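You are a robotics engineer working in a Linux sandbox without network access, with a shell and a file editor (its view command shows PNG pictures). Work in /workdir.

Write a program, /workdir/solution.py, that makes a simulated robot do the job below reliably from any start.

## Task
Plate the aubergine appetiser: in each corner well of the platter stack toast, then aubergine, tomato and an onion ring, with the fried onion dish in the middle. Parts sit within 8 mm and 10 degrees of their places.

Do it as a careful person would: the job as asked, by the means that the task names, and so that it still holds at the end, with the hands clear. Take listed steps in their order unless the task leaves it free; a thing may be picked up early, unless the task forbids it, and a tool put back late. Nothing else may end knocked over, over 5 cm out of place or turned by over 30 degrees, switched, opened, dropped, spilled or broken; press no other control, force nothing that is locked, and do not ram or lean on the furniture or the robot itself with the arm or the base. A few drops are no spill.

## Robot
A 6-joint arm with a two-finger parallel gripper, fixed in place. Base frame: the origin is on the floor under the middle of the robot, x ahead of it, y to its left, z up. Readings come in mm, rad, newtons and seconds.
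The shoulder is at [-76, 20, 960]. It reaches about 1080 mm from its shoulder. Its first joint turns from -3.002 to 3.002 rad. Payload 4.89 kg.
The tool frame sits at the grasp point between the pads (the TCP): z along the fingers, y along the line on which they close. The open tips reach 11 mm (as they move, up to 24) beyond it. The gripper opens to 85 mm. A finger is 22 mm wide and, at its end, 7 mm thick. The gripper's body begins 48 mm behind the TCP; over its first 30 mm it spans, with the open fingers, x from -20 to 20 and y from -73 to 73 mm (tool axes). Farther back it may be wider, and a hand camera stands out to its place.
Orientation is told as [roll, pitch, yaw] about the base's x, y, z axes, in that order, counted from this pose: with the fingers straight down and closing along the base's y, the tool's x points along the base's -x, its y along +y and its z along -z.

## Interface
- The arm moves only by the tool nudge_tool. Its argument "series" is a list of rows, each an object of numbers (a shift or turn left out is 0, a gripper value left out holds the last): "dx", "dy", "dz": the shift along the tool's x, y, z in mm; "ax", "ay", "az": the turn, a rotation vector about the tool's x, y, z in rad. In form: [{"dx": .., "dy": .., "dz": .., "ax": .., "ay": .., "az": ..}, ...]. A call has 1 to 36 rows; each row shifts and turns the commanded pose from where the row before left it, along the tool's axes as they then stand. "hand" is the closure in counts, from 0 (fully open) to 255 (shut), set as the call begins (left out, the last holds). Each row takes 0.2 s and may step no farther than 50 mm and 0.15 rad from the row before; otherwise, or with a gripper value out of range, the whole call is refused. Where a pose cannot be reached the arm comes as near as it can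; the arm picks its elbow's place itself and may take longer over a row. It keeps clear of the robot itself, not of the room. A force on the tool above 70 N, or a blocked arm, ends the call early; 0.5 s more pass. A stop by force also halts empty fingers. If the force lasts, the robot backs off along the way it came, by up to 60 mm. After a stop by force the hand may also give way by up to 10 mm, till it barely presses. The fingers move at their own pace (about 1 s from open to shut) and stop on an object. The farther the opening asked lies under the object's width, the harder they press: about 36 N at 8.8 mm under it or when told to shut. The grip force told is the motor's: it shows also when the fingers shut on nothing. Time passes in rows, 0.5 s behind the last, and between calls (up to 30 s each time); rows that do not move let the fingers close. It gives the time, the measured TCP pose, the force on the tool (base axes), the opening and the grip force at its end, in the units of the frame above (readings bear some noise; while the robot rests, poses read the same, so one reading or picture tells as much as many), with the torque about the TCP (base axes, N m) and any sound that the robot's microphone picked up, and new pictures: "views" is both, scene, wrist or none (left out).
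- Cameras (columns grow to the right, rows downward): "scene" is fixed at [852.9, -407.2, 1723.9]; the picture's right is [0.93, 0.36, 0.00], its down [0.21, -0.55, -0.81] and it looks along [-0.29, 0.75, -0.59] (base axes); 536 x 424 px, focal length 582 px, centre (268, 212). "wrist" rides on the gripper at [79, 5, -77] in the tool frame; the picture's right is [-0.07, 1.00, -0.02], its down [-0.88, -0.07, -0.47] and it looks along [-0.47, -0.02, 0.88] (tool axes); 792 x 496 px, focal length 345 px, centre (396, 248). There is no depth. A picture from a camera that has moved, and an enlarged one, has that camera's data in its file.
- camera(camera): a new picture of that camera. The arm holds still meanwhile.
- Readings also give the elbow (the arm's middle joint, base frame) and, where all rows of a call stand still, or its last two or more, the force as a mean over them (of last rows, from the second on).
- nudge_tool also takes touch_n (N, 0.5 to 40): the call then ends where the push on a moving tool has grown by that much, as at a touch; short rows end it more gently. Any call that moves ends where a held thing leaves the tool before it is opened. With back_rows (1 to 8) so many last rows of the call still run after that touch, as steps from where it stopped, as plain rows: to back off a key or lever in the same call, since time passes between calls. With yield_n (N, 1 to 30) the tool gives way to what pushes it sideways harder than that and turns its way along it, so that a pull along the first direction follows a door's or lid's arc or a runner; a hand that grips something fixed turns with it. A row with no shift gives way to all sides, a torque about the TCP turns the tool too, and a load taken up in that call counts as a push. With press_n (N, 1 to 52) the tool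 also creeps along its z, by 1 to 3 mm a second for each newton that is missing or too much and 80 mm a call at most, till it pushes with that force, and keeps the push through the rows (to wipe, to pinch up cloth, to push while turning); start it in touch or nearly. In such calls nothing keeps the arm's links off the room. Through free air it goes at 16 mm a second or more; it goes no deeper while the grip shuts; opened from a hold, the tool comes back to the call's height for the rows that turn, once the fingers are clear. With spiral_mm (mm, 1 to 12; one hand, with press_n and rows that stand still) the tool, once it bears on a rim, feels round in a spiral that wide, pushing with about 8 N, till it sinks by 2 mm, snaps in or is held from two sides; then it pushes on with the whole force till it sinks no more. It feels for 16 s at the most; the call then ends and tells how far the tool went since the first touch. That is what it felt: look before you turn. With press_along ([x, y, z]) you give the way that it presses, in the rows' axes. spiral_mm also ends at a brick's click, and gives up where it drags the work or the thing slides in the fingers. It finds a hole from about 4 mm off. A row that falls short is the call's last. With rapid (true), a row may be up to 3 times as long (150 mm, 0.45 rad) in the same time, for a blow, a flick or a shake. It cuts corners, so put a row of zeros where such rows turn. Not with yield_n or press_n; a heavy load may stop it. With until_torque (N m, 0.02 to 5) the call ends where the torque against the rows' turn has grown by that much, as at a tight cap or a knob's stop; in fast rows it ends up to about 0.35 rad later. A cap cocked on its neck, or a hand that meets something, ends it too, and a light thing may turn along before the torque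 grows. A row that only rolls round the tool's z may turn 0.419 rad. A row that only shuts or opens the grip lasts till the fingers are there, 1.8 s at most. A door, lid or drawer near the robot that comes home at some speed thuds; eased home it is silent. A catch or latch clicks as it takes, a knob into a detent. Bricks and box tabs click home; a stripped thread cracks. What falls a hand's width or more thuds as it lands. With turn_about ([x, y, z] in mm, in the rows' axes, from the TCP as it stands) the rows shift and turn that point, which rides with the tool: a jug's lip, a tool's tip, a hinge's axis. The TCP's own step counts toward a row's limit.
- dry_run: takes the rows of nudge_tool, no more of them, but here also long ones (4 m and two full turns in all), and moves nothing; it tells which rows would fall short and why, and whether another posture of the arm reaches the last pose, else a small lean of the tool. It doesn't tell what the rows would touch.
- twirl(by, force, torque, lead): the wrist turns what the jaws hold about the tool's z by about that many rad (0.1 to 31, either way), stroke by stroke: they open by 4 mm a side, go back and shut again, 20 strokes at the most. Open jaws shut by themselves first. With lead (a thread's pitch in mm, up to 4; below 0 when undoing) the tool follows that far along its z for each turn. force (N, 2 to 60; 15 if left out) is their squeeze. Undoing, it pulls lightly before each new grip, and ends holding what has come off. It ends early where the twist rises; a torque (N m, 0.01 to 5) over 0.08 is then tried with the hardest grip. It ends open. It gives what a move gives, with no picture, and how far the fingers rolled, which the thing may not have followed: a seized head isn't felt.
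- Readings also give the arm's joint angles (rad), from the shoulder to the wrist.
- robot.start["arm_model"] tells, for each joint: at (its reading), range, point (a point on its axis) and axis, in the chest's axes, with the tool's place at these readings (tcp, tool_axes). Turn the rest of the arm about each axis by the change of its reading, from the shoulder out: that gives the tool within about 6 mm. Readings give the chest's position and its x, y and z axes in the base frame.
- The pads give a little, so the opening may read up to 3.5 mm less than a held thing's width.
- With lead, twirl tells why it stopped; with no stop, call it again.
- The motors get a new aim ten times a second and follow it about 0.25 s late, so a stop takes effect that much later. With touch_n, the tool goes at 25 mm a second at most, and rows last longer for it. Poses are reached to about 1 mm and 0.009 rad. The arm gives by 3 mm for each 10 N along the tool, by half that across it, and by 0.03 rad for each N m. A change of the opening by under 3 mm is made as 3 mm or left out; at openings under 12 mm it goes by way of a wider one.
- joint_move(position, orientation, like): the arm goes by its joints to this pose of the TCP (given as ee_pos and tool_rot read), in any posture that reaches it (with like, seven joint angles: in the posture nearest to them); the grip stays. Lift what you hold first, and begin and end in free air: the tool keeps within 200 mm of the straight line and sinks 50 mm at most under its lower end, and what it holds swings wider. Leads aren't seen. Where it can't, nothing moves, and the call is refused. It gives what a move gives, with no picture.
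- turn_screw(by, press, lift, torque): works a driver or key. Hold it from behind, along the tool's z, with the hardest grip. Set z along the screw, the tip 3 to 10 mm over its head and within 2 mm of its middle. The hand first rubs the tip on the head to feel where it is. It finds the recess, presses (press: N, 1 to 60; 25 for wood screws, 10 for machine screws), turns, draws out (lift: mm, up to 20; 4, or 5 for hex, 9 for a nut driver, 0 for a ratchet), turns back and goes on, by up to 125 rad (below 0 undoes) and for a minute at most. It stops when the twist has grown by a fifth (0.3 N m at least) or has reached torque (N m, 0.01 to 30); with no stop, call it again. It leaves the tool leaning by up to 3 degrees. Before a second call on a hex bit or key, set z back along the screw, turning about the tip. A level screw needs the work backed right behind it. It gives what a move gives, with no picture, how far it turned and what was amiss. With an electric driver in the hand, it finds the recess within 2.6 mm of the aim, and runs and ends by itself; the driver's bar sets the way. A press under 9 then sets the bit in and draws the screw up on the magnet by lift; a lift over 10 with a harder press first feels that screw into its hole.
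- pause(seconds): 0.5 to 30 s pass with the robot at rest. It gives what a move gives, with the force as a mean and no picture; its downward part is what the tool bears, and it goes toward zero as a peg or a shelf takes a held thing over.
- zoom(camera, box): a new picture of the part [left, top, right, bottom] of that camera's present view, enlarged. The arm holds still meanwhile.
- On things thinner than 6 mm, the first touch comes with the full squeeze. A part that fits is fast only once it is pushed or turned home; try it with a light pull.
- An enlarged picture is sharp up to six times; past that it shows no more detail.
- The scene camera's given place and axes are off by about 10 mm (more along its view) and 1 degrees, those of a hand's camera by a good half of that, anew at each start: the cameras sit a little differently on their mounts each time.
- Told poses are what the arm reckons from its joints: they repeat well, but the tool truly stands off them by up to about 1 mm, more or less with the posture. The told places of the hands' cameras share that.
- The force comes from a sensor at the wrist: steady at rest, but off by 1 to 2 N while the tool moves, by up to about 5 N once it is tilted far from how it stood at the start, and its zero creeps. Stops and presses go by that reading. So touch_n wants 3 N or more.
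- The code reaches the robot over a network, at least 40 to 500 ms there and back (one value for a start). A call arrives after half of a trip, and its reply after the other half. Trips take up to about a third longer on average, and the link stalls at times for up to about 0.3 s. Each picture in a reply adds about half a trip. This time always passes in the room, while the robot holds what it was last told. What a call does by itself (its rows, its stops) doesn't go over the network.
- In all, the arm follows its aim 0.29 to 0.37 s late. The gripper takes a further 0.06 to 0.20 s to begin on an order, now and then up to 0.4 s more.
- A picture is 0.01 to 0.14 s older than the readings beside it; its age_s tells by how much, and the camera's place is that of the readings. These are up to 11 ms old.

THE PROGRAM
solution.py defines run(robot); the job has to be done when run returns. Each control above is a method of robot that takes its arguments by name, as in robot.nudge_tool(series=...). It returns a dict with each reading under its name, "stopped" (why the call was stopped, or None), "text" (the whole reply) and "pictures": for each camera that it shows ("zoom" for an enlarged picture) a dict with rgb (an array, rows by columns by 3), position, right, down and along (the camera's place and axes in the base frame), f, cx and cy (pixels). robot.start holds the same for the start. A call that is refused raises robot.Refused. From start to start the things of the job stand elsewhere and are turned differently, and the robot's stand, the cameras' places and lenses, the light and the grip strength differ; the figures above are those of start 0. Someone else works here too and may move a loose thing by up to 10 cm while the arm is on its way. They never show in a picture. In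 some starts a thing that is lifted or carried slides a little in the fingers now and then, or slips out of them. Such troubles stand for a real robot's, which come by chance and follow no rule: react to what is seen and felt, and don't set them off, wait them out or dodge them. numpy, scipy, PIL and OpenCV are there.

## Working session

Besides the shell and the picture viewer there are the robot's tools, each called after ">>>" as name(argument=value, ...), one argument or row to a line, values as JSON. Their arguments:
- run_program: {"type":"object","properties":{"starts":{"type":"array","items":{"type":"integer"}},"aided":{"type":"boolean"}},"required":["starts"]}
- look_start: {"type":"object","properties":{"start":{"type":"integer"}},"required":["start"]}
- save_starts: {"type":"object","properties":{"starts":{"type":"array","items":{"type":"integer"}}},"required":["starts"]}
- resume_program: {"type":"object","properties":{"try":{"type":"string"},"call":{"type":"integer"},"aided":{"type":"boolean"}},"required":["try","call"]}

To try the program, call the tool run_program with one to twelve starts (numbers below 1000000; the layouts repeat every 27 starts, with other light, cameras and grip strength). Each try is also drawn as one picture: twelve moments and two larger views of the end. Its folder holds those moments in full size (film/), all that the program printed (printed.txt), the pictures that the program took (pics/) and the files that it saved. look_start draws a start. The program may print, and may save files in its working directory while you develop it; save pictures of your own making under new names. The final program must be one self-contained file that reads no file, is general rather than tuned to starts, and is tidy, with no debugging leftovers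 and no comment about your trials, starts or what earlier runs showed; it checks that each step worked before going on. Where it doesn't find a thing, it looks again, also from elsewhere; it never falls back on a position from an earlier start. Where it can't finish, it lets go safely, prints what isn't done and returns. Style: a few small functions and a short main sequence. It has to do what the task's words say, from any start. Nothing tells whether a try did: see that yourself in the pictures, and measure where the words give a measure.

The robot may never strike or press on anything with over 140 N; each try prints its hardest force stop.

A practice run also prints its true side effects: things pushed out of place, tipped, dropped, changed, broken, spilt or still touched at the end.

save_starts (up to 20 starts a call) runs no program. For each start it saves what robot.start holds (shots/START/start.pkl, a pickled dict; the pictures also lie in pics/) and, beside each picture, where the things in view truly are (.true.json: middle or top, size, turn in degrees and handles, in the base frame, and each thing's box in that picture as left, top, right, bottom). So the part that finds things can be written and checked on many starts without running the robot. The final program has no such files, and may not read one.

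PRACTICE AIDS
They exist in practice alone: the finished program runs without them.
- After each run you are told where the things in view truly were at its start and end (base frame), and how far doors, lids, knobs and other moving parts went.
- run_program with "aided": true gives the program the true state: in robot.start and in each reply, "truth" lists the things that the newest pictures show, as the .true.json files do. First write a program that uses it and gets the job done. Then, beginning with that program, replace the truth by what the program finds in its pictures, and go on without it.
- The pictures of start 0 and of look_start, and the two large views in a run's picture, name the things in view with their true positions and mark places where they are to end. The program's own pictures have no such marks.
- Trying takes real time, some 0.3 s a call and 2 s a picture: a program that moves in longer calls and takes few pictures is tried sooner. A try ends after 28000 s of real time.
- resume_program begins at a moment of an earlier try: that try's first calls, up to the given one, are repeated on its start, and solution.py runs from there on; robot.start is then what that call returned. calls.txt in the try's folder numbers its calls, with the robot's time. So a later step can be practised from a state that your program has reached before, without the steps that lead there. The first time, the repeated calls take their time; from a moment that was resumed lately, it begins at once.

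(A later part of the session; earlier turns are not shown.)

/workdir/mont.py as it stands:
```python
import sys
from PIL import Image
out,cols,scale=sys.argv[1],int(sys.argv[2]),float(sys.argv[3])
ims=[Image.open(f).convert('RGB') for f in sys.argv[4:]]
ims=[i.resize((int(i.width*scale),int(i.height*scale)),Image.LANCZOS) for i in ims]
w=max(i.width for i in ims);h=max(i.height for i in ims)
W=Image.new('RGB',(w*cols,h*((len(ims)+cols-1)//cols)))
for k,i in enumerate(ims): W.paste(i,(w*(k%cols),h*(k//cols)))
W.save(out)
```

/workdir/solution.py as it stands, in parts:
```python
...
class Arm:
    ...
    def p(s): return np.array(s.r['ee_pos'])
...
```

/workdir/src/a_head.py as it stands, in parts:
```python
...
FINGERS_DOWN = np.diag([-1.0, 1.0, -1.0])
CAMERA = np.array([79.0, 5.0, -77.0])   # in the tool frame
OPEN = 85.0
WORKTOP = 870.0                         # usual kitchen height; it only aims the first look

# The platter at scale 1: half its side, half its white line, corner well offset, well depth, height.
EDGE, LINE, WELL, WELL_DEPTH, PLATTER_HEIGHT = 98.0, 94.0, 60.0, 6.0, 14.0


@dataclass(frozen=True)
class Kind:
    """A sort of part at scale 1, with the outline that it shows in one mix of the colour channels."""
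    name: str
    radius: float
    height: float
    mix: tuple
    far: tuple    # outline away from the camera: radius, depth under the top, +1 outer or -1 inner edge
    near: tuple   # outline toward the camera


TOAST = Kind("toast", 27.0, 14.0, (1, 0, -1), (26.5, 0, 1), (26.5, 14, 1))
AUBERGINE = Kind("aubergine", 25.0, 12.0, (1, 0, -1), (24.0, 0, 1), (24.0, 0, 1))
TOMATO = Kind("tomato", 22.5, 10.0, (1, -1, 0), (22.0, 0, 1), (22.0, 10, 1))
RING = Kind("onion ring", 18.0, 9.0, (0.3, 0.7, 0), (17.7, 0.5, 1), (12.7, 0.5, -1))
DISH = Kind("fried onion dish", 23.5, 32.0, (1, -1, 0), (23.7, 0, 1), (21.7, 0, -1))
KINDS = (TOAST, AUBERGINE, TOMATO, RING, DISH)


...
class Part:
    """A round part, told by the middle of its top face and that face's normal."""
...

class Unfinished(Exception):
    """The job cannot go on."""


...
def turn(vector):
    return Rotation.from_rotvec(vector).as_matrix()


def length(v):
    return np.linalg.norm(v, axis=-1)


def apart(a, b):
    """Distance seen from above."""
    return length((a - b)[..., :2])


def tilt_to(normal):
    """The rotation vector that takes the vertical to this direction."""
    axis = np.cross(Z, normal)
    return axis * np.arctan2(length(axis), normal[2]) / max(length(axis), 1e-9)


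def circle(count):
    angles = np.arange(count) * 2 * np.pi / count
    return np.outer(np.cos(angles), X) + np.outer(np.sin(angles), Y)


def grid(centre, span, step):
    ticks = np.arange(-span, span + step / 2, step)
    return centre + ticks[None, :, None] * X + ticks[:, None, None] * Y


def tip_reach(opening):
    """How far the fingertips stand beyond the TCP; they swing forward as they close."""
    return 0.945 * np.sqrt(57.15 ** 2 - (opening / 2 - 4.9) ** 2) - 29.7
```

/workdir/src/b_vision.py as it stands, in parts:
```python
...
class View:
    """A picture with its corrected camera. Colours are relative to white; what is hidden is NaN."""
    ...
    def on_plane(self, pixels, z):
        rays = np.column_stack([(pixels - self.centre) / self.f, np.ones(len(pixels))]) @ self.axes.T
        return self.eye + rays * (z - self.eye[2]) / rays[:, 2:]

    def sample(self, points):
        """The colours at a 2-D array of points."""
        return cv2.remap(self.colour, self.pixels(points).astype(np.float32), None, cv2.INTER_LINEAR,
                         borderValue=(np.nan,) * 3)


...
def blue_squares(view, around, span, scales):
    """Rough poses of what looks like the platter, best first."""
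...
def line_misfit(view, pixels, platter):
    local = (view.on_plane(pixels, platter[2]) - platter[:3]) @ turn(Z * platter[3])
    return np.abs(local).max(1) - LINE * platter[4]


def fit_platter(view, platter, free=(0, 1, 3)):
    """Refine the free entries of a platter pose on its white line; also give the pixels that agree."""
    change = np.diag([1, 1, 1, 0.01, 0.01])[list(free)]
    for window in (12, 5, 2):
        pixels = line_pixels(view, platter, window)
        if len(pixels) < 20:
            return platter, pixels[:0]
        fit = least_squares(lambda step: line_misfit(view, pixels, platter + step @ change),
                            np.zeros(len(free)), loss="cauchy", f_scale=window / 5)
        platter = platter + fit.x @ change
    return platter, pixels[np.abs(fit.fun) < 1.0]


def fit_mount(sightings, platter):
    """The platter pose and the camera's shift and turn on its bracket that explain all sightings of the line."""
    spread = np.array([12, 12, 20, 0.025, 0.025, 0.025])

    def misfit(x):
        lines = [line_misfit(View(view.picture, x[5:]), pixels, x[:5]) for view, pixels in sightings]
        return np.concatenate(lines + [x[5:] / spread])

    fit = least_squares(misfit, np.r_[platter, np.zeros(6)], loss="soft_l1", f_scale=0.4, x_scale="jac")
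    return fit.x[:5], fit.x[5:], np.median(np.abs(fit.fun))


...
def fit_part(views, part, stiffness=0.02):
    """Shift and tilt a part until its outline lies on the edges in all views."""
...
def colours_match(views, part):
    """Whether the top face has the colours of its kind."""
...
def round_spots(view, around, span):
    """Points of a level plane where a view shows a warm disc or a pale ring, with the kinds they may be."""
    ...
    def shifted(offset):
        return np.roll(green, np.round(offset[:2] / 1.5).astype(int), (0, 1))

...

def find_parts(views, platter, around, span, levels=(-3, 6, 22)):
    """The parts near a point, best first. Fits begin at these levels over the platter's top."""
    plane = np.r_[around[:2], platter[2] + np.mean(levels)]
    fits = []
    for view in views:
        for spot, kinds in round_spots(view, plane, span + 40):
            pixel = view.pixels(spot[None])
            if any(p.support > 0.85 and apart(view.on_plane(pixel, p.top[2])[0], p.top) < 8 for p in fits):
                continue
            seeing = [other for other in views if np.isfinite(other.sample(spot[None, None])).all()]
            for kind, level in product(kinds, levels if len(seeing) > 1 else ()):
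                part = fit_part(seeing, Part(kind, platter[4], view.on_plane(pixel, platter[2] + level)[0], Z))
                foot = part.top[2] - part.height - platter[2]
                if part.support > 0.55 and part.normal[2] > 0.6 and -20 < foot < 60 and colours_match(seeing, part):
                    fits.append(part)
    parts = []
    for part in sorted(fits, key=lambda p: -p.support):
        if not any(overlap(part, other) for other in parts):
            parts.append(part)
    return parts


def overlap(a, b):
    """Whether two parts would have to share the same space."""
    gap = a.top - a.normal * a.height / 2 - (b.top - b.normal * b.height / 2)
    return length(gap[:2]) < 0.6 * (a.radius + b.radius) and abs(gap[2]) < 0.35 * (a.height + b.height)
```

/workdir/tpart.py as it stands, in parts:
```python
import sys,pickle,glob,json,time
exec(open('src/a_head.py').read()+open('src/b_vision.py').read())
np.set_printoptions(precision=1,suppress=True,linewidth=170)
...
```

View /workdir/pics/m.png

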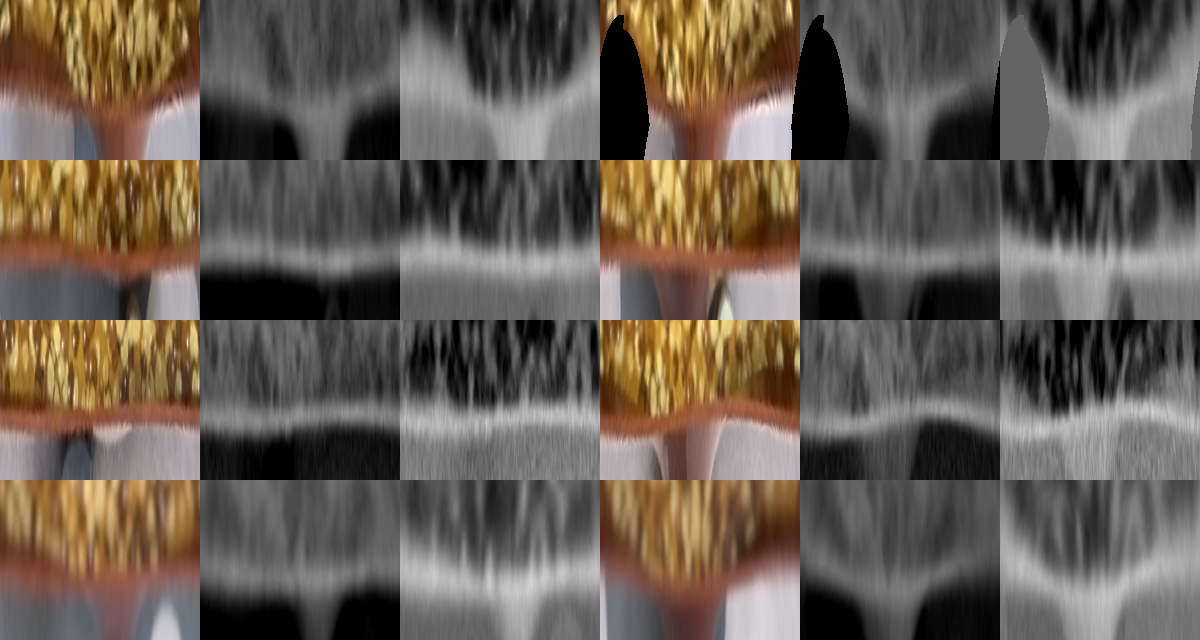

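```bash
cd /workdir; df -h . | tail -1; python3 - <<'E'
import re
s=open('src/a_head.py').read()
a=s.index('@dataclass(frozen=True)'); b=s.index('KINDS =')
s=s[:a]+'''@dataclass(frozen=True)
class Kind:
    """A sort of part at scale 1, with the outline that it shows in one mix of the colour channels."""
    name: str
    radius: float
    height: float
    bite: float   # how far the fingertips reach down its side
    mix: tuple
    far: tuple    # outline away from the camera: radius, depth under the top, +1 outer or -1 inner edge
    near: tuple   # outline toward the camera


TOAST = Kind("toast", 27.0, 14.0, 9.5, (1, 0, -1), (26.3, 0, 1), (26.4, 12.6, 1))
AUBERGINE = Kind("aubergine", 25.0, 12.0, 9.5, (1, 0, -1), (23.75, 0, 1), (23.75, 0, 1))
TOMATO = Kind("tomato", 22.5, 10.0, 8.0, (1, -1, 0), (21.9, 0, 1), (21.8, 8.8, 1))
RING = Kind("onion ring", 18.0, 9.0, 7.0, (0.1, 0.9, 0), (17.8, 0.7, 1), (12.45, 0.7, -1))
DISH = Kind("fried onion dish", 24.5, 32.0, 14.0, (1, -1.7, 0.7), (24.6, 0, 1), (22.4, 0, -1))
'''+s[b:]
s=s.replace('''class Unfinished(Exception):
    """The job cannot go on."""
''','''class Setback(Exception):
    """A step did not work; it may be tried again."""


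class Unfinished(Exception):
    """The job cannot go on."""
''')
open('src/a_head.py','w').write(s)
E
cat >> src/b_vision.py <<'E'
def edge_points(views, around, span):
    """Points in space on the edges that all views agree on, found by sweeping a level plane upward."""
    levels = np.arange(-22, 90, 1.5)
    plane = grid(around, span, 1.0)
    agreement, contrasts = [], []
    for level in levels:
        images = np.log([cv2.GaussianBlur(view.sample(plane + level * Z), (5, 5), 0.9) + 0.1 for view in views])
        slopes = np.concatenate(np.gradient(images, axis=(1, 2)), -1)
        common, spread = (slopes.mean(0) ** 2).sum(-1), slopes.var(0).sum(-1)
        agreement.append(cv2.GaussianBlur(common, (7, 7), 2) / (cv2.GaussianBlur(spread, (7, 7), 2) + 1e-4))
        contrasts.append(common)
    agreement = np.nan_to_num(agreement)
    best = agreement.argmax(0)
    sharp = np.take_along_axis(np.array(contrasts), best[None], 0)[0] > 0.002
    return (plane + levels[best][..., None] * Z)[sharp & (agreement.max(0) > 10)]


def rim_points(part):
    """Points on a part's side and top."""
    rim = part.radius * circle(72) @ turn(tilt_to(part.normal)).T
    return part.top + np.vstack([rim * 0.6, rim] + [rim - part.normal * part.height * d for d in (0.3, 0.6)])


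def without(points, part):
    """The points that do not belong to this part."""
    local = (points - part.top) @ turn(tilt_to(part.normal))
    return points[length(local[:, :2]) > part.radius + 3]


E
cat > src/c_arm.py <<'E'
# ---------------------------------------------------------------- the arm

def attitude(yaw, lean=0.0):
    """Tool axes for a turn about the vertical and a lean about the closing line that raises the camera."""
    return turn(Z * yaw) @ FINGERS_DOWN @ turn(Y * lean)


def posture(position, axes):
    """For a tool pose: the stretch from shoulder to wrist, the first joint, and the tool's yaw against it."""
    wrist = position - HAND_LENGTH * axes[:, 2] - PIVOT
    out = np.sqrt(max(wrist[:2] @ wrist[:2] - WRIST_ASIDE ** 2, 1.0))
    swing = np.arctan2(wrist[1], wrist[0]) - np.arctan2(WRIST_ASIDE, out)
    link = np.cross(turn(-Z * swing) @ axes[:, 2], Y)
    upright = turn(-Z * swing) @ turn(-tilt_to(-axes[:, 2])) @ axes @ FINGERS_DOWN
    stretch = length([out, 0, wrist[2]] - WRIST_LINK * link / length(link))
    return stretch, swing, np.arctan2(upright[1, 0], upright[0, 0])


def within_reach(position, axes):
    """The position, drawn toward the robot as far as the arm's length demands."""
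    while posture(position, axes)[0] > MAX_STRETCH:
        position = position - 0.002 * (position - PIVOT) * [1, 1, 0]
    return position


def bearing(point):
    return np.arctan2(*(point - PIVOT)[1::-1])


def path_rows(start, goal, step):
    """Rows that ease the tool from one pose to another, turning it the way that the last joint allows."""
    ends = [np.r_[p, tilt_to(-axes[:, 2]), sum(posture(p, axes)[1:])] for p, axes in (start, goal)]
    change = ends[1] - ends[0]
    count = int(np.ceil(max(length(change[:3]) / step, length(change[3:]) / 0.12, 0.1)))
    shares = np.cumsum([0.5] + [1] * (count - 1) + [0.5]) / count
    rows, (position, axes) = [], start
    for state in ends[0] + shares[:, None] * change:
        new_axes = turn(state[3:6]) @ attitude(state[6])
        row = np.r_[(state[:3] - position) @ axes, Rotation.from_matrix(axes.T @ new_axes).as_rotvec()]
        rows.append(dict(zip(("dx", "dy", "dz", "ax", "ay", "az"), row.tolist())))
        position, axes = state[:3], new_axes
    return rows


class Hand:
    """The robot's tool and the camera on it."""

    def __init__(self, robot):
        self.robot, self.reading = robot, robot.start
        self.mount, self.white = np.zeros(6), 180.0

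    @property
    def position(self):
        return np.array(self.reading["ee_pos"])

    @property
    def axes(self):
        return Rotation.from_euler("xyz", self.reading["tool_rot"]).as_matrix() @ FINGERS_DOWN

    @property
    def opening(self):
        return self.reading["grip_width"]

    @property
    def holding(self):
        return self.reading["grip_force"] > 0.8

    def send(self, rows, **options):
        """Run rows; tell why they were stopped, if they were."""
        for first in range(0, len(rows), 36):
            self.reading = self.robot.nudge_tool(series=rows[first:first + 36], **options)
            if self.reading["stopped"]:
                break
        return self.reading["stopped"]

    def move(self, position, axes, step=45, **options):
        goal = within_reach(position, axes), axes
        stopped = self.send(path_rows((self.position, self.axes), goal, step) + STILL, **options)
        if stopped:
            raise Setback(stopped)

    def feel_to(self, position, axes):
        """Go slowly to a pose, or up to a touch; tell how far short of it the tool is."""
        self.send(path_rows((self.position, self.axes), (position, axes), 2.0), touch_n=3)
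        return length(position - self.position)

    def rise_to(self, z):
        if self.position[2] < z - 3:
            self.move(np.r_[self.position[:2], z], self.axes, step=20)

    def open_to(self, width):
        self.send(STILL * 3, hand=int(np.clip(round(255 * (1 - width / OPEN)), 0, 255)))

    def look(self, position, axes, step=45):
        """Go to a pose and take a picture, with the fingers masked."""
        self.move(position, axes, step, views="wrist")
        view = View(self.reading["pictures"]["wrist"], self.mount, self.white)
        finger = FINGER_HULL + [0, self.opening / 2, tip_reach(self.opening)]
        view.hidden = [self.position + (finger * [1, side, 1]) @ self.axes.T for side in (1, -1)]
        return view

    def look_from(self, eye, target):
        """Look at a point with the camera on the far side of the hand, where it reaches farthest."""
        outward = (target - eye) @ turn(Z * bearing(eye))[:, 0]
        lean = np.clip(0.42 + np.arctan2(outward, (eye - target)[2]), 0.3, 0.85)
        for lean in np.linspace(lean, 0.85, 8):
            axes = attitude(bearing(eye) - 2.85, lean)
            if posture(eye - axes @ CAMERA, axes)[0] < MAX_STRETCH - 10:
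                break
        return self.look(eye - axes @ CAMERA, axes)

    def look_around(self, target, height):
        """Three views of a point, from the corners of a triangle."""
        corners = np.array([[-0.42, -0.28, 1], [-0.02, 0, 1], [-0.42, 0.28, 1]])
        eyes = target + height * corners @ turn(Z * bearing(target)).T
        if apart(eyes[2], self.position) < apart(eyes[0], self.position):
            eyes = eyes[::-1]
        return [self.look_from(eye, target) for eye in eyes]


# ---------------------------------------------------------------- choosing poses

def crowding(position, axes, width, opening, obstacles):
    """How badly the hand, shutting from an opening onto a width, would crowd these points."""
    x, y, z = ((obstacles - position) @ axes).T
    behind = tip_reach(width) - z
    beside = np.abs(x) - np.interp(behind, [25, 40, 90, 100], [11, 20, 20, 42])
    outside = np.abs(y) - opening / 2 - np.interp(behind, [12, 70], [7, 40])
    inside = np.where(behind < 55, width / 2 - np.abs(y), -np.inf)
    across = np.maximum(outside, inside)
    gap = np.where(np.minimum(beside, across) > 0, np.hypot(beside, across), np.maximum(beside, across))
    gap = np.minimum(gap + 12 * np.maximum(-behind, 0), length(obstacles - position - axes @ CAMERA) - 25)
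    return np.interp(gap, [-1, 2, 12], [1, 0.15, 0]).sum()


def awkwardness(position, axes):
    """A cost for poses at the end of the arm's length or of its last joint's range."""
    stretch, _, twist = posture(position, axes)
    return max(stretch - MAX_STRETCH + 20, 0) * 0.3 + 1e4 * (stretch > MAX_STRETCH - 3 or abs(twist) > 2.92)


def plan_grasp(part, obstacles, worktop):
    """The position, axes and opening in which the hand takes a part with the most room to spare."""
    width, plans = 2 * part.radius, []
    for yaw, lean in product(np.radians(np.arange(0, 360, 7.5)), np.arange(0, 0.91, 0.1)):
        axes = turn(tilt_to(part.normal)) @ attitude(yaw, lean)
        corner = np.array([-11.0, 0, tip_reach(width - 3)])   # the pads' lowest corner
        inset = min(11.0, 2.0 / max(np.sin(lean), 0.01))
        lowest = part.top - part.normal * (part.kind.bite * part.scale - inset * np.sin(lean))
        position = lowest - axes @ (corner + inset * X)
        cost = awkwardness(position, axes) + 25 * lean ** 2 + 4 * lean + 0.3 * abs(posture(position, axes)[2] + 1.4)
        if cost > 1e3 or (axes @ CAMERA)[2] < 55:
            continue
        tips = position + ([0, 0, corner[2]] + [11, part.radius + 10, 0] * np.sign(circle(8)[1::2])) @ axes.T
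        for gap, lift in product((5.0, 3.0), (0, 2, 4)):
            raised = position + lift * part.normal
            sunk = max(worktop + 1 - lift - tips[:, 2].min(), 0)
            extra = crowding(raised, axes, width, width + 2 * gap, obstacles) + 3 * (5 - gap) + 3 * lift ** 2 + 30 * sunk
            plans.append((cost + extra, raised, axes, width + 2 * gap))
    if not plans:
        raise Setback(f"the {part.kind.name} is out of reach")
    return min(plans, key=lambda plan: plan[0])[1:]


def level_pose(held, axes, top):
    """The pose nearest to these axes that holds a part, given in the tool frame, level with its top at a point."""
    axes = turn(-tilt_to(axes @ held.normal)) @ axes
    return top - axes @ held.top, axes


def plan_set_down(held, axes, top, obstacles):
    """Tool axes for setting a held part down with room to spare and little turning."""
    twist = posture(top, axes)[2]

    def cost(pose):
        width = 2 * held.radius
        return awkwardness(*pose) + crowding(*pose, width, width + 10, obstacles) + abs(posture(*pose)[2] - 0.9 * twist)

    return min((level_pose(held, turn(Z * yaw) @ axes, top) for yaw in np.arange(0, 6.2, 0.2)), key=cost)[1]


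E
cat > src/d_job.py <<'E'
# ---------------------------------------------------------------- taking stock

def sight_platter(view, around, span, scales, free):
    """The platter's pose and line pixels in a view that shows most of it, or None."""
    for rough in blue_squares(view, around, span, scales)[:3]:
        platter, pixels = fit_platter(view, rough, free)
        if len(pixels) > 45:
            return platter, pixels
    return None


def aim(hand, target, twist, lean, distance):
    """Look at a point from a distance, with the tool turned and leaning as told."""
    axes = attitude(bearing(target) + twist, lean)
    return hand.look(target - axes @ (CAMERA + distance * turn(-0.3 * Y) @ Z), axes)


def find_platter(hand):
    """A first platter pose: try what the scene camera suggests, then look all round the robot."""
    scene = View(hand.robot.camera(camera="scene")["pictures"]["scene"])
    foot = np.r_[PIVOT[:2], WORKTOP]
    hints = [pose[:3] for pose in blue_squares(scene, foot, 1100, [1.0]) if 450 < apart(pose[:3], foot) < 1000]
    sweep = [foot + 700 * turn(Z * (bearing(hand.position) + by)) @ X for by in (0, 0.6, 1.2, 0.3, -0.6, -1.2)]
    for spot in hints[:3] + sweep:
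        found = sight_platter(aim(hand, spot, -0.2, 0, 380), spot, 450, [0.9, 0.97, 1.04, 1.11], (0, 1, 3, 4))
        if found:
            return found[0]
    raise Unfinished("the platter was not found")


def calibrate(hand):
    """Measure the platter, the camera's seat on its bracket and its white, from views all round the platter."""
    for _ in range(3):
        platter, sightings = find_platter(hand), []
        for twist, lean in ((2.4, 0.6), (1.2, -0.35), (-0.2, 0.45), (-0.2, -0.4), (-1.6, 0.5), (-2.7, -0.2),
                            (-2.8, 0.8)):
            view = aim(hand, platter[:3], twist, lean, 250 - 40 * lean)
            found = sight_platter(view, platter[:3], 280, platter[4] + np.array([-0.05, 0, 0.05]), (0, 1, 3, 4))
            if found:
                platter = found[0]
                sightings.append((view, found[1]))
        if len(sightings) >= 6:
            platter, mount, misfit = fit_mount(sightings, platter)
            if misfit < 0.7:
                line = [view.picture["rgb"][tuple(np.round(px).astype(int).T[::-1])] for view, px in sightings]
                hand.mount, hand.white = mount, np.median(np.vstack(line), 0)
                return platter
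    raise Unfinished("the views of the platter do not agree")


def track_platter(view, platter):
    """The platter's pose in a view from well above, wherever it has been shifted to, or None."""
    found = sight_platter(view, platter[:3], 330, [platter[4]], (0, 1, 3))
    if not found:
        return None
    moved = found[0]
    moved[3] -= np.round((moved[3] - platter[3]) / (np.pi / 2)) * np.pi / 2
    return moved


def places(platter):
    """Where all parts belong, in the order of plating: four layers of four, then the dish."""
    scale, axes = platter[4], turn(Z * platter[3])
    corners = WELL * np.array([[1, 1, 0], [-1, 1, 0], [-1, -1, 0], [1, -1, 0]])
    tops = np.cumsum([kind.height for kind in LAYERS]) - WELL_DEPTH
    layout = [(kind, corner + top * Z) for kind, top in zip(LAYERS, tops) for corner in corners]
    layout.append((DISH, (DISH.height - WELL_DEPTH) * Z))
    return [Part(kind, scale, platter[:3] + scale * axes @ top, Z) for kind, top in layout]


def seated(part, place):
    """Whether a part sits in a place, well inside the 8 mm and 10 degrees allowed."""
    return (part.kind is place.kind and apart(part.top, place.top) < 5
            and abs(part.top[2] - place.top[2]) < 3.5 and length(tilt_to(part.normal)) < 0.1)


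def on_platter(part, platter):
    return np.abs((part.top - platter[:3]) @ turn(Z * platter[3]))[:2].max() < EDGE * platter[4] + 5


class Plating:
    """What is known about the platter and the food, and the steps of the job."""

    def __init__(self, hand):
        self.hand = hand
        self.platter = None
        self.filled = set()      # indices of the places that hold their part
        self.strays = []         # parts that lie on the platter but in no place
        self.obstacles = None    # points on and round the platter
        self.stock = []          # parts beside the platter
        self.vacated = []        # where parts lay level before they were taken
        self.bumps = []          # where the fingertips met something unseen

    def above(self, height):
        return self.platter[2] + height

    def inspect(self):
        """Find the platter anew and see what lies on it."""
        for height in (240, 240, 340, 240, 400, 240):
            views = self.hand.look_around(self.platter[:3], height)
            poses = [pose for view in views if (pose := track_platter(view, self.platter)) is not None]
            steady = len(poses) > 1 and all(apart(pose[:3], poses[-1][:3]) < 2.5 for pose in poses)
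            centred = poses and apart(poses[-1][:3], self.platter[:3]) < 25
            if poses:
                self.platter = np.mean(poses, 0) if steady else poses[-1]
            if steady and centred:
                return self.note_contents(views)
        raise Unfinished("the platter is lost from sight")

    def note_contents(self, views):
        goals = places(self.platter)
        parts = [p for p in find_parts(views, self.platter, self.platter[:3], 130, goals) if on_platter(p, self.platter)]
        self.strays = [part for part in parts if not any(seated(part, goal) for goal in goals)]
        shown = [goal for goal in goals if any(seated(part, goal) for part in parts)]

        def beneath(goal, others, within):
            return any(apart(goal.top, other.top) < within and goal.top[2] < other.top[2] + 1 for other in others)

        covers = [replace(stray, top=stray.top - Z * (stray.height - 3)) for stray in self.strays]
        self.filled = {index for index, goal in enumerate(goals)
                       if beneath(goal, shown, 1) or index in self.filled and beneath(goal, covers, 45)}
        self.obstacles = np.vstack([edge_points(views, self.platter[:3], 170)] + [rim_points(p) for p in parts])

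    def survey(self, kind):
        """Look along the worktop on both sides of the platter, from other places again while a kind is missing."""
        quarters = np.round((bearing(self.platter[:3]) - self.platter[3]) / (np.pi / 2))
        across, along, _ = turn(Z * (self.platter[3] + quarters * np.pi / 2)).T
        for back, height, end in ((-90, 320, 420), (-170, 290, -480), (-10, 360, 540)):
            spots = [self.platter[:3] + along * way for way in np.linspace(-end, end, 8)]
            views = [self.hand.look_from(spot + across * back + Z * height, spot + across * (back + 70)) for spot in spots]
            parts = find_parts(views, self.platter, self.platter[:3], abs(end) + 180)
            self.stock = [part for part in parts if not on_platter(part, self.platter)]
            if any(part.kind is kind for part in self.stock):
                return
        raise Unfinished(f"no further {kind.name} was found")

    def choose(self, kind):
        """Take the clearest and nearest part of a kind off the list of stock."""
        if not any(part.kind is kind for part in self.stock):
            self.survey(kind)
        part = min((part for part in self.stock if part.kind is kind),
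                   key=lambda part: (part.support < 0.75, apart(part.top, self.platter[:3])))
        self.stock.remove(part)
        return part

    def measure(self, guess):
        """Look closely at where a part was last seen; give it and the points of what stands round it."""
        for _ in range(3):
            centre = np.r_[guess.top[:2], self.platter[2]]
            views = self.hand.look_around(centre + 8 * Z, 195)
            parts = find_parts(views, self.platter, centre, 120, [guess])
            loose = [part for part in parts
                     if part.kind is guess.kind and not any(seated(part, goal) for goal in places(self.platter))]
            if not loose:
                break
            guess = min(loose, key=lambda part: length(part.top - guess.top))
            if apart(guess.top, centre) < 25:
                rims = [rim_points(part) for part in parts if part is not guess]
                return guess, np.vstack([without(edge_points(views, centre, 100), guess)] + rims + self.bumps)
        raise Setback(f"the {guess.kind.name} is not where it was seen")

    def pick(self, guess):
        """Take a part by its edge and lift it; give its pose in the tool frame."""
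        hand = self.hand
        part, obstacles = self.measure(guess)
        position, axes, opening = plan_grasp(part, obstacles, self.above(-PLATTER_HEIGHT * part.scale))
        hover = position + (part.kind.bite + 12) * part.normal
        hand.move(np.r_[hover[:2], self.above(CRUISE)], axes, hand=counts(opening))
        again = fit_part([hand.look(hover, axes, step=25)], part, stiffness=1.0)
        if again.support < 0.4 or length(again.top - part.top) > 3.5:
            self.stock.append(part)
            raise Setback(f"the {part.kind.name} has moved")
        hand.move(hover - 7 * part.normal, axes)
        if hand.feel_to(position, axes) > 2.5:
            self.bumps.append(fingertips(hand.position, axes, opening).repeat(10, 0))
            self.stock.append(part)
            raise Setback(f"a finger met something beside the {part.kind.name}")
        if not hand.squeeze(2 * part.radius):
            self.stock.append(part)
            raise Setback(f"the fingers missed the {part.kind.name}")
        if part.normal[2] > 0.995 and not on_platter(part, self.platter):
            self.vacated.append(part)
        held = hand.to_tool(part)
        hand.move(hand.position + 20 * part.normal, hand.axes, step=8)
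        return held

    def carry(self, held, goal, obstacles):
        """Bring the held part level over a goal; give the view there and the part as it now sits in the fingers."""
        hand = self.hand
        axes = plan_set_down(held, hand.axes, goal.top, without(obstacles, goal))
        position, axes = level_pose(held, axes, goal.top + 25 * Z)
        hand.rise_to(self.above(CRUISE))
        hand.move(np.r_[position[:2], self.above(CRUISE)], axes, step=35)
        view = hand.look(position, axes, step=20)
        if not hand.holding:
            raise Setback(f"the {held.kind.name} slipped out of the fingers")
        seen = fit_part([view], hand.to_base(held), stiffness=0.3)
        return view, hand.to_tool(seen) if seen.support > 0.5 else held

    def set_down(self, held, goal):
        """Lower the held part onto a goal, let go and lift the hand away."""
        hand = self.hand
        position, axes = level_pose(held, hand.axes, goal.top + 0.5 * Z)
        floor = max(goal.top[2] - goal.height, self.above(0) if on_platter(goal, self.platter) else -np.inf)
        position[2] += max(floor + 1 - fingertips(position, axes, hand.opening)[:, 2].min(), 0)
        hand.move(position + 8 * Z, axes, step=8)
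        hand.feel_to(position, axes)
        self.let_go()

    def let_go(self):
        hand = self.hand
        hand.open_to(hand.opening + 12 * hand.holding)
        hand.move(hand.position + 20 * Z, hand.axes, step=10)
        hand.rise_to(self.above(CRUISE))
        hand.open_to(OPEN)

    def place(self, held, index):
        """Put the held part in a place on the platter, following the platter if it has been shifted."""
        for _ in range(3):
            view, held = self.carry(held, places(self.platter)[index], self.obstacles)
            platter, pixels = fit_platter(view, self.platter)
            if len(pixels) and apart(platter[:3], self.platter[:3]) < 4:
                return self.set_down(held, places(platter)[index])
            axes = self.hand.axes
            self.hand.rise_to(self.above(CRUISE))
            view = self.hand.look(self.platter[:3] - axes @ (CAMERA + 270 * turn(-0.25 * Y) @ Z), axes, step=30)
            platter = track_platter(view, self.platter)
            if platter is not None:
                self.obstacles = self.obstacles + platter[:3] - self.platter[:3]
                self.platter = platter
        raise Setback("the platter's line is not to be seen")

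    def put_aside(self, held):
        """Lay the held part where another one lay before."""
        if not self.vacated:
            raise Unfinished(f"there is no free spot for the {held.kind.name}")
        spot = max(self.vacated, key=lambda part: part.radius)
        self.vacated.remove(spot)
        goal = replace(held, top=spot.top + (held.height - spot.height) * Z, normal=Z)
        self.set_down(self.carry(held, goal, np.vstack([rim_points(p) for p in self.stock + [goal]]))[1], goal)
        self.stock.append(goal)

    def step(self, index):
        """Fill a place, after clearing away what lies astray on the platter."""
        kind = places(self.platter)[index].kind
        part = max(self.strays, key=lambda stray: stray.top[2]) if self.strays else self.choose(kind)
        held = None
        try:
            held = self.pick(part)
            if part.kind is kind and len(self.strays) < 2:
                self.place(held, index)
            else:
                self.put_aside(held)
        except Setback as setback:
            print(f"Trying again: {setback}")
            if held and self.hand.holding:
                self.put_aside(held)
            else:
                if held:
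                    self.stock.append(self.hand.to_base(held))
                self.let_go()


def run(robot):
    job = Plating(Hand(robot))
    steps = range(4 * len(LAYERS) + 1)
    try:
        job.platter = calibrate(job.hand)
        for _ in range(2 * len(steps)):
            job.inspect()
            missing = [index for index in steps if index not in job.filled]
            if not missing:
                return print("The appetiser is plated.")
            job.step(missing[0])
        raise Unfinished("too many tries")
    except (Setback, Unfinished, robot.Refused) as trouble:
        print(f"Not finished ({trouble}); {len(steps) - len(job.filled)} parts are not in place.")
E
python3 - <<'E'
s=open('src/a_head.py').read()
s=s.replace('''OPEN = 85.0
''','''OPEN = 85.0
STILL = [{"dz": 0.0}]
FINGER_HULL = np.array([(side * x, y, z) for side in (1, -1)    # from the middle of a pad's tip
                        for x, y, z in ((13, -2, 2), (13, 10, 2), (14, -2, -45), (17, 28, -45), (22, 40, -70), (22, -20, -70))])
CRUISE = 100.0                          # height of the TCP over the platter on the way
PIVOT = np.array([60.0, 0.0, 960.0])    # the first joint's axis at shoulder height
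HAND_LENGTH, WRIST_LINK, WRIST_ASIDE, MAX_STRETCH = 242.0, 100.0, 134.0, 810.0
''').replace('KINDS = (TOAST, AUBERGINE, TOMATO, RING, DISH)','LAYERS = (TOAST, AUBERGINE, TOMATO, RING)')
s+='''def fingertips(position, axes, opening):
    """Points on the ends of both fingers."""
    sides = opening / 2 * np.array([1, -1, 1, -1]) + [0, 0, 7, -7]
    return position + np.array(list(product((-11, 0, 11), sides, [tip_reach(opening)]))) @ axes.T


def counts(opening):
    return int(np.clip(round(255 * (1 - opening / OPEN)), 0, 255))


'''
open('src/a_head.py','w').write(s)
s=open('src/c_arm.py').read()
s=s.replace('''        self.send(STILL * 3, hand=int(np.clip(round(255 * (1 - width / OPEN)), 0, 255)))
''','''        self.send(STILL * 2, hand=counts(width))

    def squeeze(self, width):
        """Shut on a part no harder than it takes to hold it; tell whether it is held."""
        for under in (4.0, 7.2, 10.4):
            self.send(STILL * 4, hand=counts(width - under))
            if self.reading["grip_force"] > 2.8:
                return True
        return False

    def to_tool(self, part):
        return replace(part, top=(part.top - self.position) @ self.axes * [1, 0, 1], normal=part.normal @ self.axes)

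    def to_base(self, held):
        return replace(held, top=self.position + self.axes @ held.top, normal=self.axes @ held.normal)
''')
s=s.replace("tips = position + ([0, 0, corner[2]] + [11, part.radius + 10, 0] * np.sign(circle(8)[1::2])) @ axes.T","tips = fingertips(position, axes, width)")
open('src/c_arm.py','w').write(s)
s=open('src/b_vision.py').read()
s=s.replace('''    return fit.x[:5], fit.x[5:], np.median(np.abs(fit.fun))''','''    worst = max(np.abs(line_misfit(View(view.picture, fit.x[5:]), px, fit.x[:5])).mean() for view, px in sightings)
    return fit.x[:5], fit.x[5:], worst''')
s=s.replace('''    return platter, pixels[np.abs(fit.fun) < 1.0]''','''    pixels = pixels[np.abs(fit.fun) < 1.0]
    sides = np.abs((view.on_plane(pixels, platter[2]) - platter[:3]) @ turn(Z * platter[3])).argmax(1)
    return platter, pixels if np.bincount(sides, minlength=2).min() >= 7 else pixels[:0]''')
a=s.index('def find_parts'); b=s.index('def overlap')
s=s[:a]+'''def find_parts(views, platter, around, span, expected=()):
    """The parts near a point, clearest first; fits begin at the expected parts and at all round spots."""
    fits = []

    def attempt(guess):
        seeing = [view for view in views if np.isfinite(view.sample(guess.top[None, None])).all()]
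        if len(seeing) > 1:
            part = fit_part(seeing, guess)
            foot = part.top[2] - part.height - platter[2]
            if part.support > 0.55 and part.normal[2] > 0.6 and -20 < foot < 60 and colours_match(seeing, part):
                fits.append(part)

    for guess in expected:
        attempt(guess)
    for view in views:
        for spot, kinds in round_spots(view, np.r_[around[:2], platter[2] + 8], span + 40):
            pixel = view.pixels(spot[None])
            if not any(p.support > 0.9 and apart(view.on_plane(pixel, p.top[2])[0], p.top) < 8 for p in fits):
                for kind, level in product(kinds, (-3, 6, 22)):
                    attempt(Part(kind, platter[4], view.on_plane(pixel, platter[2] + level)[0], Z))
    parts = []
    for part in sorted(fits, key=lambda p: -p.support):
        if not any(overlap(part, other) for other in parts):
            parts.append(part)
    return parts


'''+s[b:]
open('src/b_vision.py','w').write(s)
E
cat > src/z_dev.py <<'E'


# ---- dev only
import pickle as _pk, time as _time, traceback as _tb
np.set_printoptions(precision=1, suppress=True, linewidth=200)
_LOG = []; _EV = []
def _say(*a):
    _EV.append(f"[{len(_LOG)}|p{sum(len(r[2].get('pictures', {})) for r in _LOG)}] " + ' '.join(map(str, a)))
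def _ps(p): return f"{p.kind.name[:5]} {p.top} t{np.degrees(length(tilt_to(p.normal * np.sign(p.normal[2])))):.0f} s{p.support:.2f}"
class _Rec:
    def __init__(s, robot): s.r = robot; s.start = robot.start; s.Refused = robot.Refused
    def __getattr__(s, n):
        def f(**k):
            r = getattr(s.r, n)(**k); q = dict(r); q.pop('truth', None)
            q['pictures'] = {c: {a: b for a, b in p.items() if a != 'rgb'} for c, p in (r.get('pictures') or {}).items()}
            _LOG.append((n, k, q))
            if r.get('stopped'): _say('STOPPED', r['stopped'][:90], r.get('force'))
            return r
        return f
def _wrap(obj, name, fn):
    g = globals() if obj is None else None
    old = g[name] if g else getattr(obj, name)
    def new(*a, **k):
        out = old(*a, **k); fn(out, *a, **k); return out
    if g: g[name] = new
    else: setattr(obj, name, new)
_ST = {}
_wrap(None, 'fit_mount', lambda o, *a: _say('CAL', o[0][:3], np.degrees(o[0][3]).round(1), o[0][4].round(3), o[1][:3], np.degrees(o[1][3:]), round(o[2], 2)))
_wrap(None, 'find_parts', lambda o, *a: _ST.update(parts=o))
def _insp(o, s, v):
    G = places(s.platter); on = [p for p in _ST['parts'] if on_platter(p, s.platter)]
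    d = [(min((g for g in G if g.kind is p.kind), key=lambda g: apart(g.top, p.top)), p) for p in on if p not in s.strays]
    _say('INSPECT', s.platter[:2], len(s.filled), 'strays', [_ps(p) for p in s.strays], ' '.join(f"{p.kind.name[:3]}:{apart(g.top, p.top):.1f}/{p.top[2] - g.top[2]:.1f}/{np.degrees(length(tilt_to(p.normal))):.0f}/{p.support:.2f}" for g, p in d))
_wrap(Plating, 'note_contents', _insp)
_wrap(Plating, 'survey', lambda o, s, k: _say('SURVEY', len(s.stock), '; '.join(_ps(p) for p in s.stock)))
_wrap(Plating, 'measure', lambda o, s, g: _say('MEASURE', _ps(o[0]), 'shift', o[0].top - g.top, len(o[1])))
_wrap(None, 'plan_grasp', lambda o, p, ob, w: _say('GRASP lean', round(float(np.arccos(np.clip(-o[1][:, 2] @ p.normal, -1, 1))), 2), 'gap', round(o[2] / 2 - p.radius, 1), 'post', np.array(posture(o[0], o[1])), 'bite', round(float(((p.top - fingertips(o[0], o[1], 2 * p.radius - 3)) @ p.normal).max()), 1), 'crowd', round(crowding(o[0], o[1], 2 * p.radius, o[2], ob), 1)))
_wrap(Hand, 'squeeze', lambda o, s, w: _say('SQUEEZE', round(w, 1), s.opening, s.reading['grip_force'], s.reading['force']))
_wrap(Hand, 'feel_to', lambda o, s, p, a: _say('FEEL', s.position - p, s.reading['force'], s.reading['grip_force']))
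def _one(o, views, p, stiffness=None):
    if stiffness: h = _ST['hand']; _say('ONEVIEW', stiffness, (o.top - p.top) @ h.axes, np.degrees((o.normal - p.normal) @ h.axes), round(o.support, 2))
_wrap(None, 'fit_part', _one)
_wrap(Hand, '__init__', lambda o, s, r: _ST.update(hand=s))
_print = print
def print(*a): _say('PRINT', *a); _print(*a)
_run = run
def run(robot):
    t = _time.process_time()
    try: _run(_Rec(robot))
    except Exception: _say(_tb.format_exc()); raise
    finally:
        _say('CPU', round(_time.process_time() - t))
        if not hasattr(robot, 'replay'):
            _pk.dump(({k: v for k, v in robot.start.items() if k != 'pictures'}, _LOG), open('log.pkl', 'wb')); open('events.txt', 'w').write('\n'.join(_EV) + '\n')
E
cat > build.sh <<'E'
#!/bin/sh
cd /workdir; cat src/a_head.py src/b_vision.py src/c_arm.py src/d_job.py > solution.py
[ "$1" = final ] || cat src/z_dev.py >> solution.py
python3 -c "import solution"
E
chmod +x build.sh; rm src/a_base.py; ./build.sh
```

```text
/dev/vda        252G  1.6G   80G   2% /
```

>>> run_program(
  starts=[21],
)

```text
start 21: the program ran to its end; ended at 1737 s after 570 calls; force stops 0; side effects: none; picture: runs/007_start21/film.png
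truly, at the start (base frame, mm): square platter middle [503.0, 632.0, 868.0], turned -50.0 degrees; toast round middle [275.0, 1003.0, 877.0], turned 96.0 degrees; toast round middle [396.0, 788.0, 877.0], turned 21.0 degrees; toast round middle [381.0, 873.0, 877.0], turned 71.0 degrees; toast round middle [641.0, 538.0, 877.0], turned -120.0 degrees; aubergine slice middle [163.0, 887.0, 875.0], turned 88.0 degrees; aubergine slice middle [299.0, 924.0, 876.0], turned 61.0 degrees; aubergine slice middle [665.0, 399.0, 876.0], turned -107.0 degrees; aubergine slice middle [309.0, 695.0, 873.0], turned -110.0 degrees; tomato slice middle [269.0, 857.0, 875.0], turned 20.0 degrees; tomato slice middle [673.0, 457.0, 875.0], turned -151.0 degrees; tomato slice middle [271.0, 762.0, 875.0], turned -58.0 degrees; tomato slice middle [673.0, 264.0, 875.0], turned -59.0 degrees; onion ring middle [585.0, 510.0, 874.0], turned -98.0 degrees; onion ring middle [711.0, 220.0, 872.0], turned 138.0 degrees; onion ring middle [573.0, 399.0, 874.0], turned 77.0 degrees
truly, at the end (base frame, mm): square platter middle [503.0, 632.0, 868.0], turned -50.0 degrees; toast round middle [586.0, 624.0, 876.0], turned 152.0 degrees; toast round middle [421.0, 639.0, 876.0], turned 67.0 degrees; toast round middle [642.0, 508.0, 877.0], turned 32.0 degrees; aubergine slice middle [163.0, 886.0, 875.0], turned 88.0 degrees; aubergine slice middle [643.0, 508.0, 889.0], turned 23.0 degrees; tomato slice middle [269.0, 857.0, 875.0], turned 20.0 degrees; tomato slice middle [673.0, 457.0, 875.0], turned -151.0 degrees; tomato slice middle [673.0, 264.0, 874.0], turned -59.0 degrees; onion ring middle [585.0, 510.0, 874.0], turned -98.0 degrees; onion ring middle [711.0, 220.0, 872.0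], turned 138.0 degrees; onion ring middle [573.0, 399.0, 874.0], turned 77.0 degrees; onion ring middle [633.0, 337.0, 874.0], turned 143.0 degrees; fried onion dish middle [731.0, 257.0, 885.0], turned 168.0 degrees; aubergine middle [359.0, 1104.0, 924.0], turned -58.0 degrees; green cutting mat middle [308.0, 858.0, 866.0], turned -51.0 degrees
Trying again: the toast has moved
Trying again: the toast is not where it was seen
Trying again: the toast is not where it was seen
Trying again: the toast is not where it was seen
Trying again: the toast is not where it was seen
Trying again: the toast is not where it was seen
Trying again: the toast is not where it was seen
Trying again: the toast is not where it was seen
Trying again: the toast is not where it was seen
Trying again: the toast is not where it was seen
Trying again: the toast is not where it was seen
Trying again: the toast is not where it was seen
Not finished (no further toast was found); 12 parts are not in place.
```

```bash
cd /workdir; head -42 runs/007_start21/events.txt | cut -c1-900
```

```text
head: cannot open 'runs/007_start21/events.txt' for reading: No such file or directory
```

```bash
cd /workdir; ls -la runs/007_start21/; ls runs/007_start21/pics | wc -l; ls runs/007_start21/pics | tail -3; du -sh runs/007_start21
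```

```text
total 1532
drwxr-xr-x  4 agent agent    4096 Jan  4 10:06 .
drwxr-xr-x 10 agent agent    4096 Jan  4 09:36 ..
-rw-r--r--  1 agent agent   13180 Jan  1  1970 calls.txt
drwxr-xr-x  2 agent agent    4096 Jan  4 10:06 film
-rw-r--r--  1 agent agent 1453877 Jan  1  1970 film.png
drwxr-xr-x  2 agent agent   36864 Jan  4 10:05 pics
-rw-r--r--  1 agent agent     643 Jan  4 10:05 printed.txt
-rw-r--r--  1 agent agent   43486 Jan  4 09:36 solution.py
856
630_wrist.png
631_wrist.json
631_wrist.png
211M	runs/007_start21
```

```bash
cd /workdir; sed -i "s/if not hasattr(robot, 'replay'):/if type(robot).__name__ != 'Replay':/" src/z_dev.py; cd runs/007_start21/pics; ls *.png | sed -n 18,41p | tr '\n' ' '; python3 /workdir/mont.py /workdir/pics/m.png 4 0.5 $(ls *.png | sed -n 18,41p); sed -n '8,40p' ../calls.txt | cut -d' ' -f2 | tr '\n' ' '
```

```text
022_wrist.png 024_wrist.png 025_wrist.png 026_wrist.png 028_wrist.png 029_wrist.png 031_wrist.png 032_wrist.png 035_wrist.png 041_wrist.png 043_wrist.png 044_wrist.png 045_wrist.png 047_wrist.png 048_wrist.png 049_wrist.png 051_wrist.png 052_wrist.png 055_wrist.png 064_wrist.png 066_wrist.png 069_wrist.png 077_wrist.png 078_wrist.png 31.1 34.5 36.5 38.6 40.8 46.9 48.8 50.7 52.6 54.6 56.5 58.4 60.4 76.8 79.0 81.1 87.3 89.1 90.4 92.0 93.6 95.2 99.7 101.8 103.9 109.2 111.4 113.5 115.4 117.5 119.7 126.0 127.8 
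```

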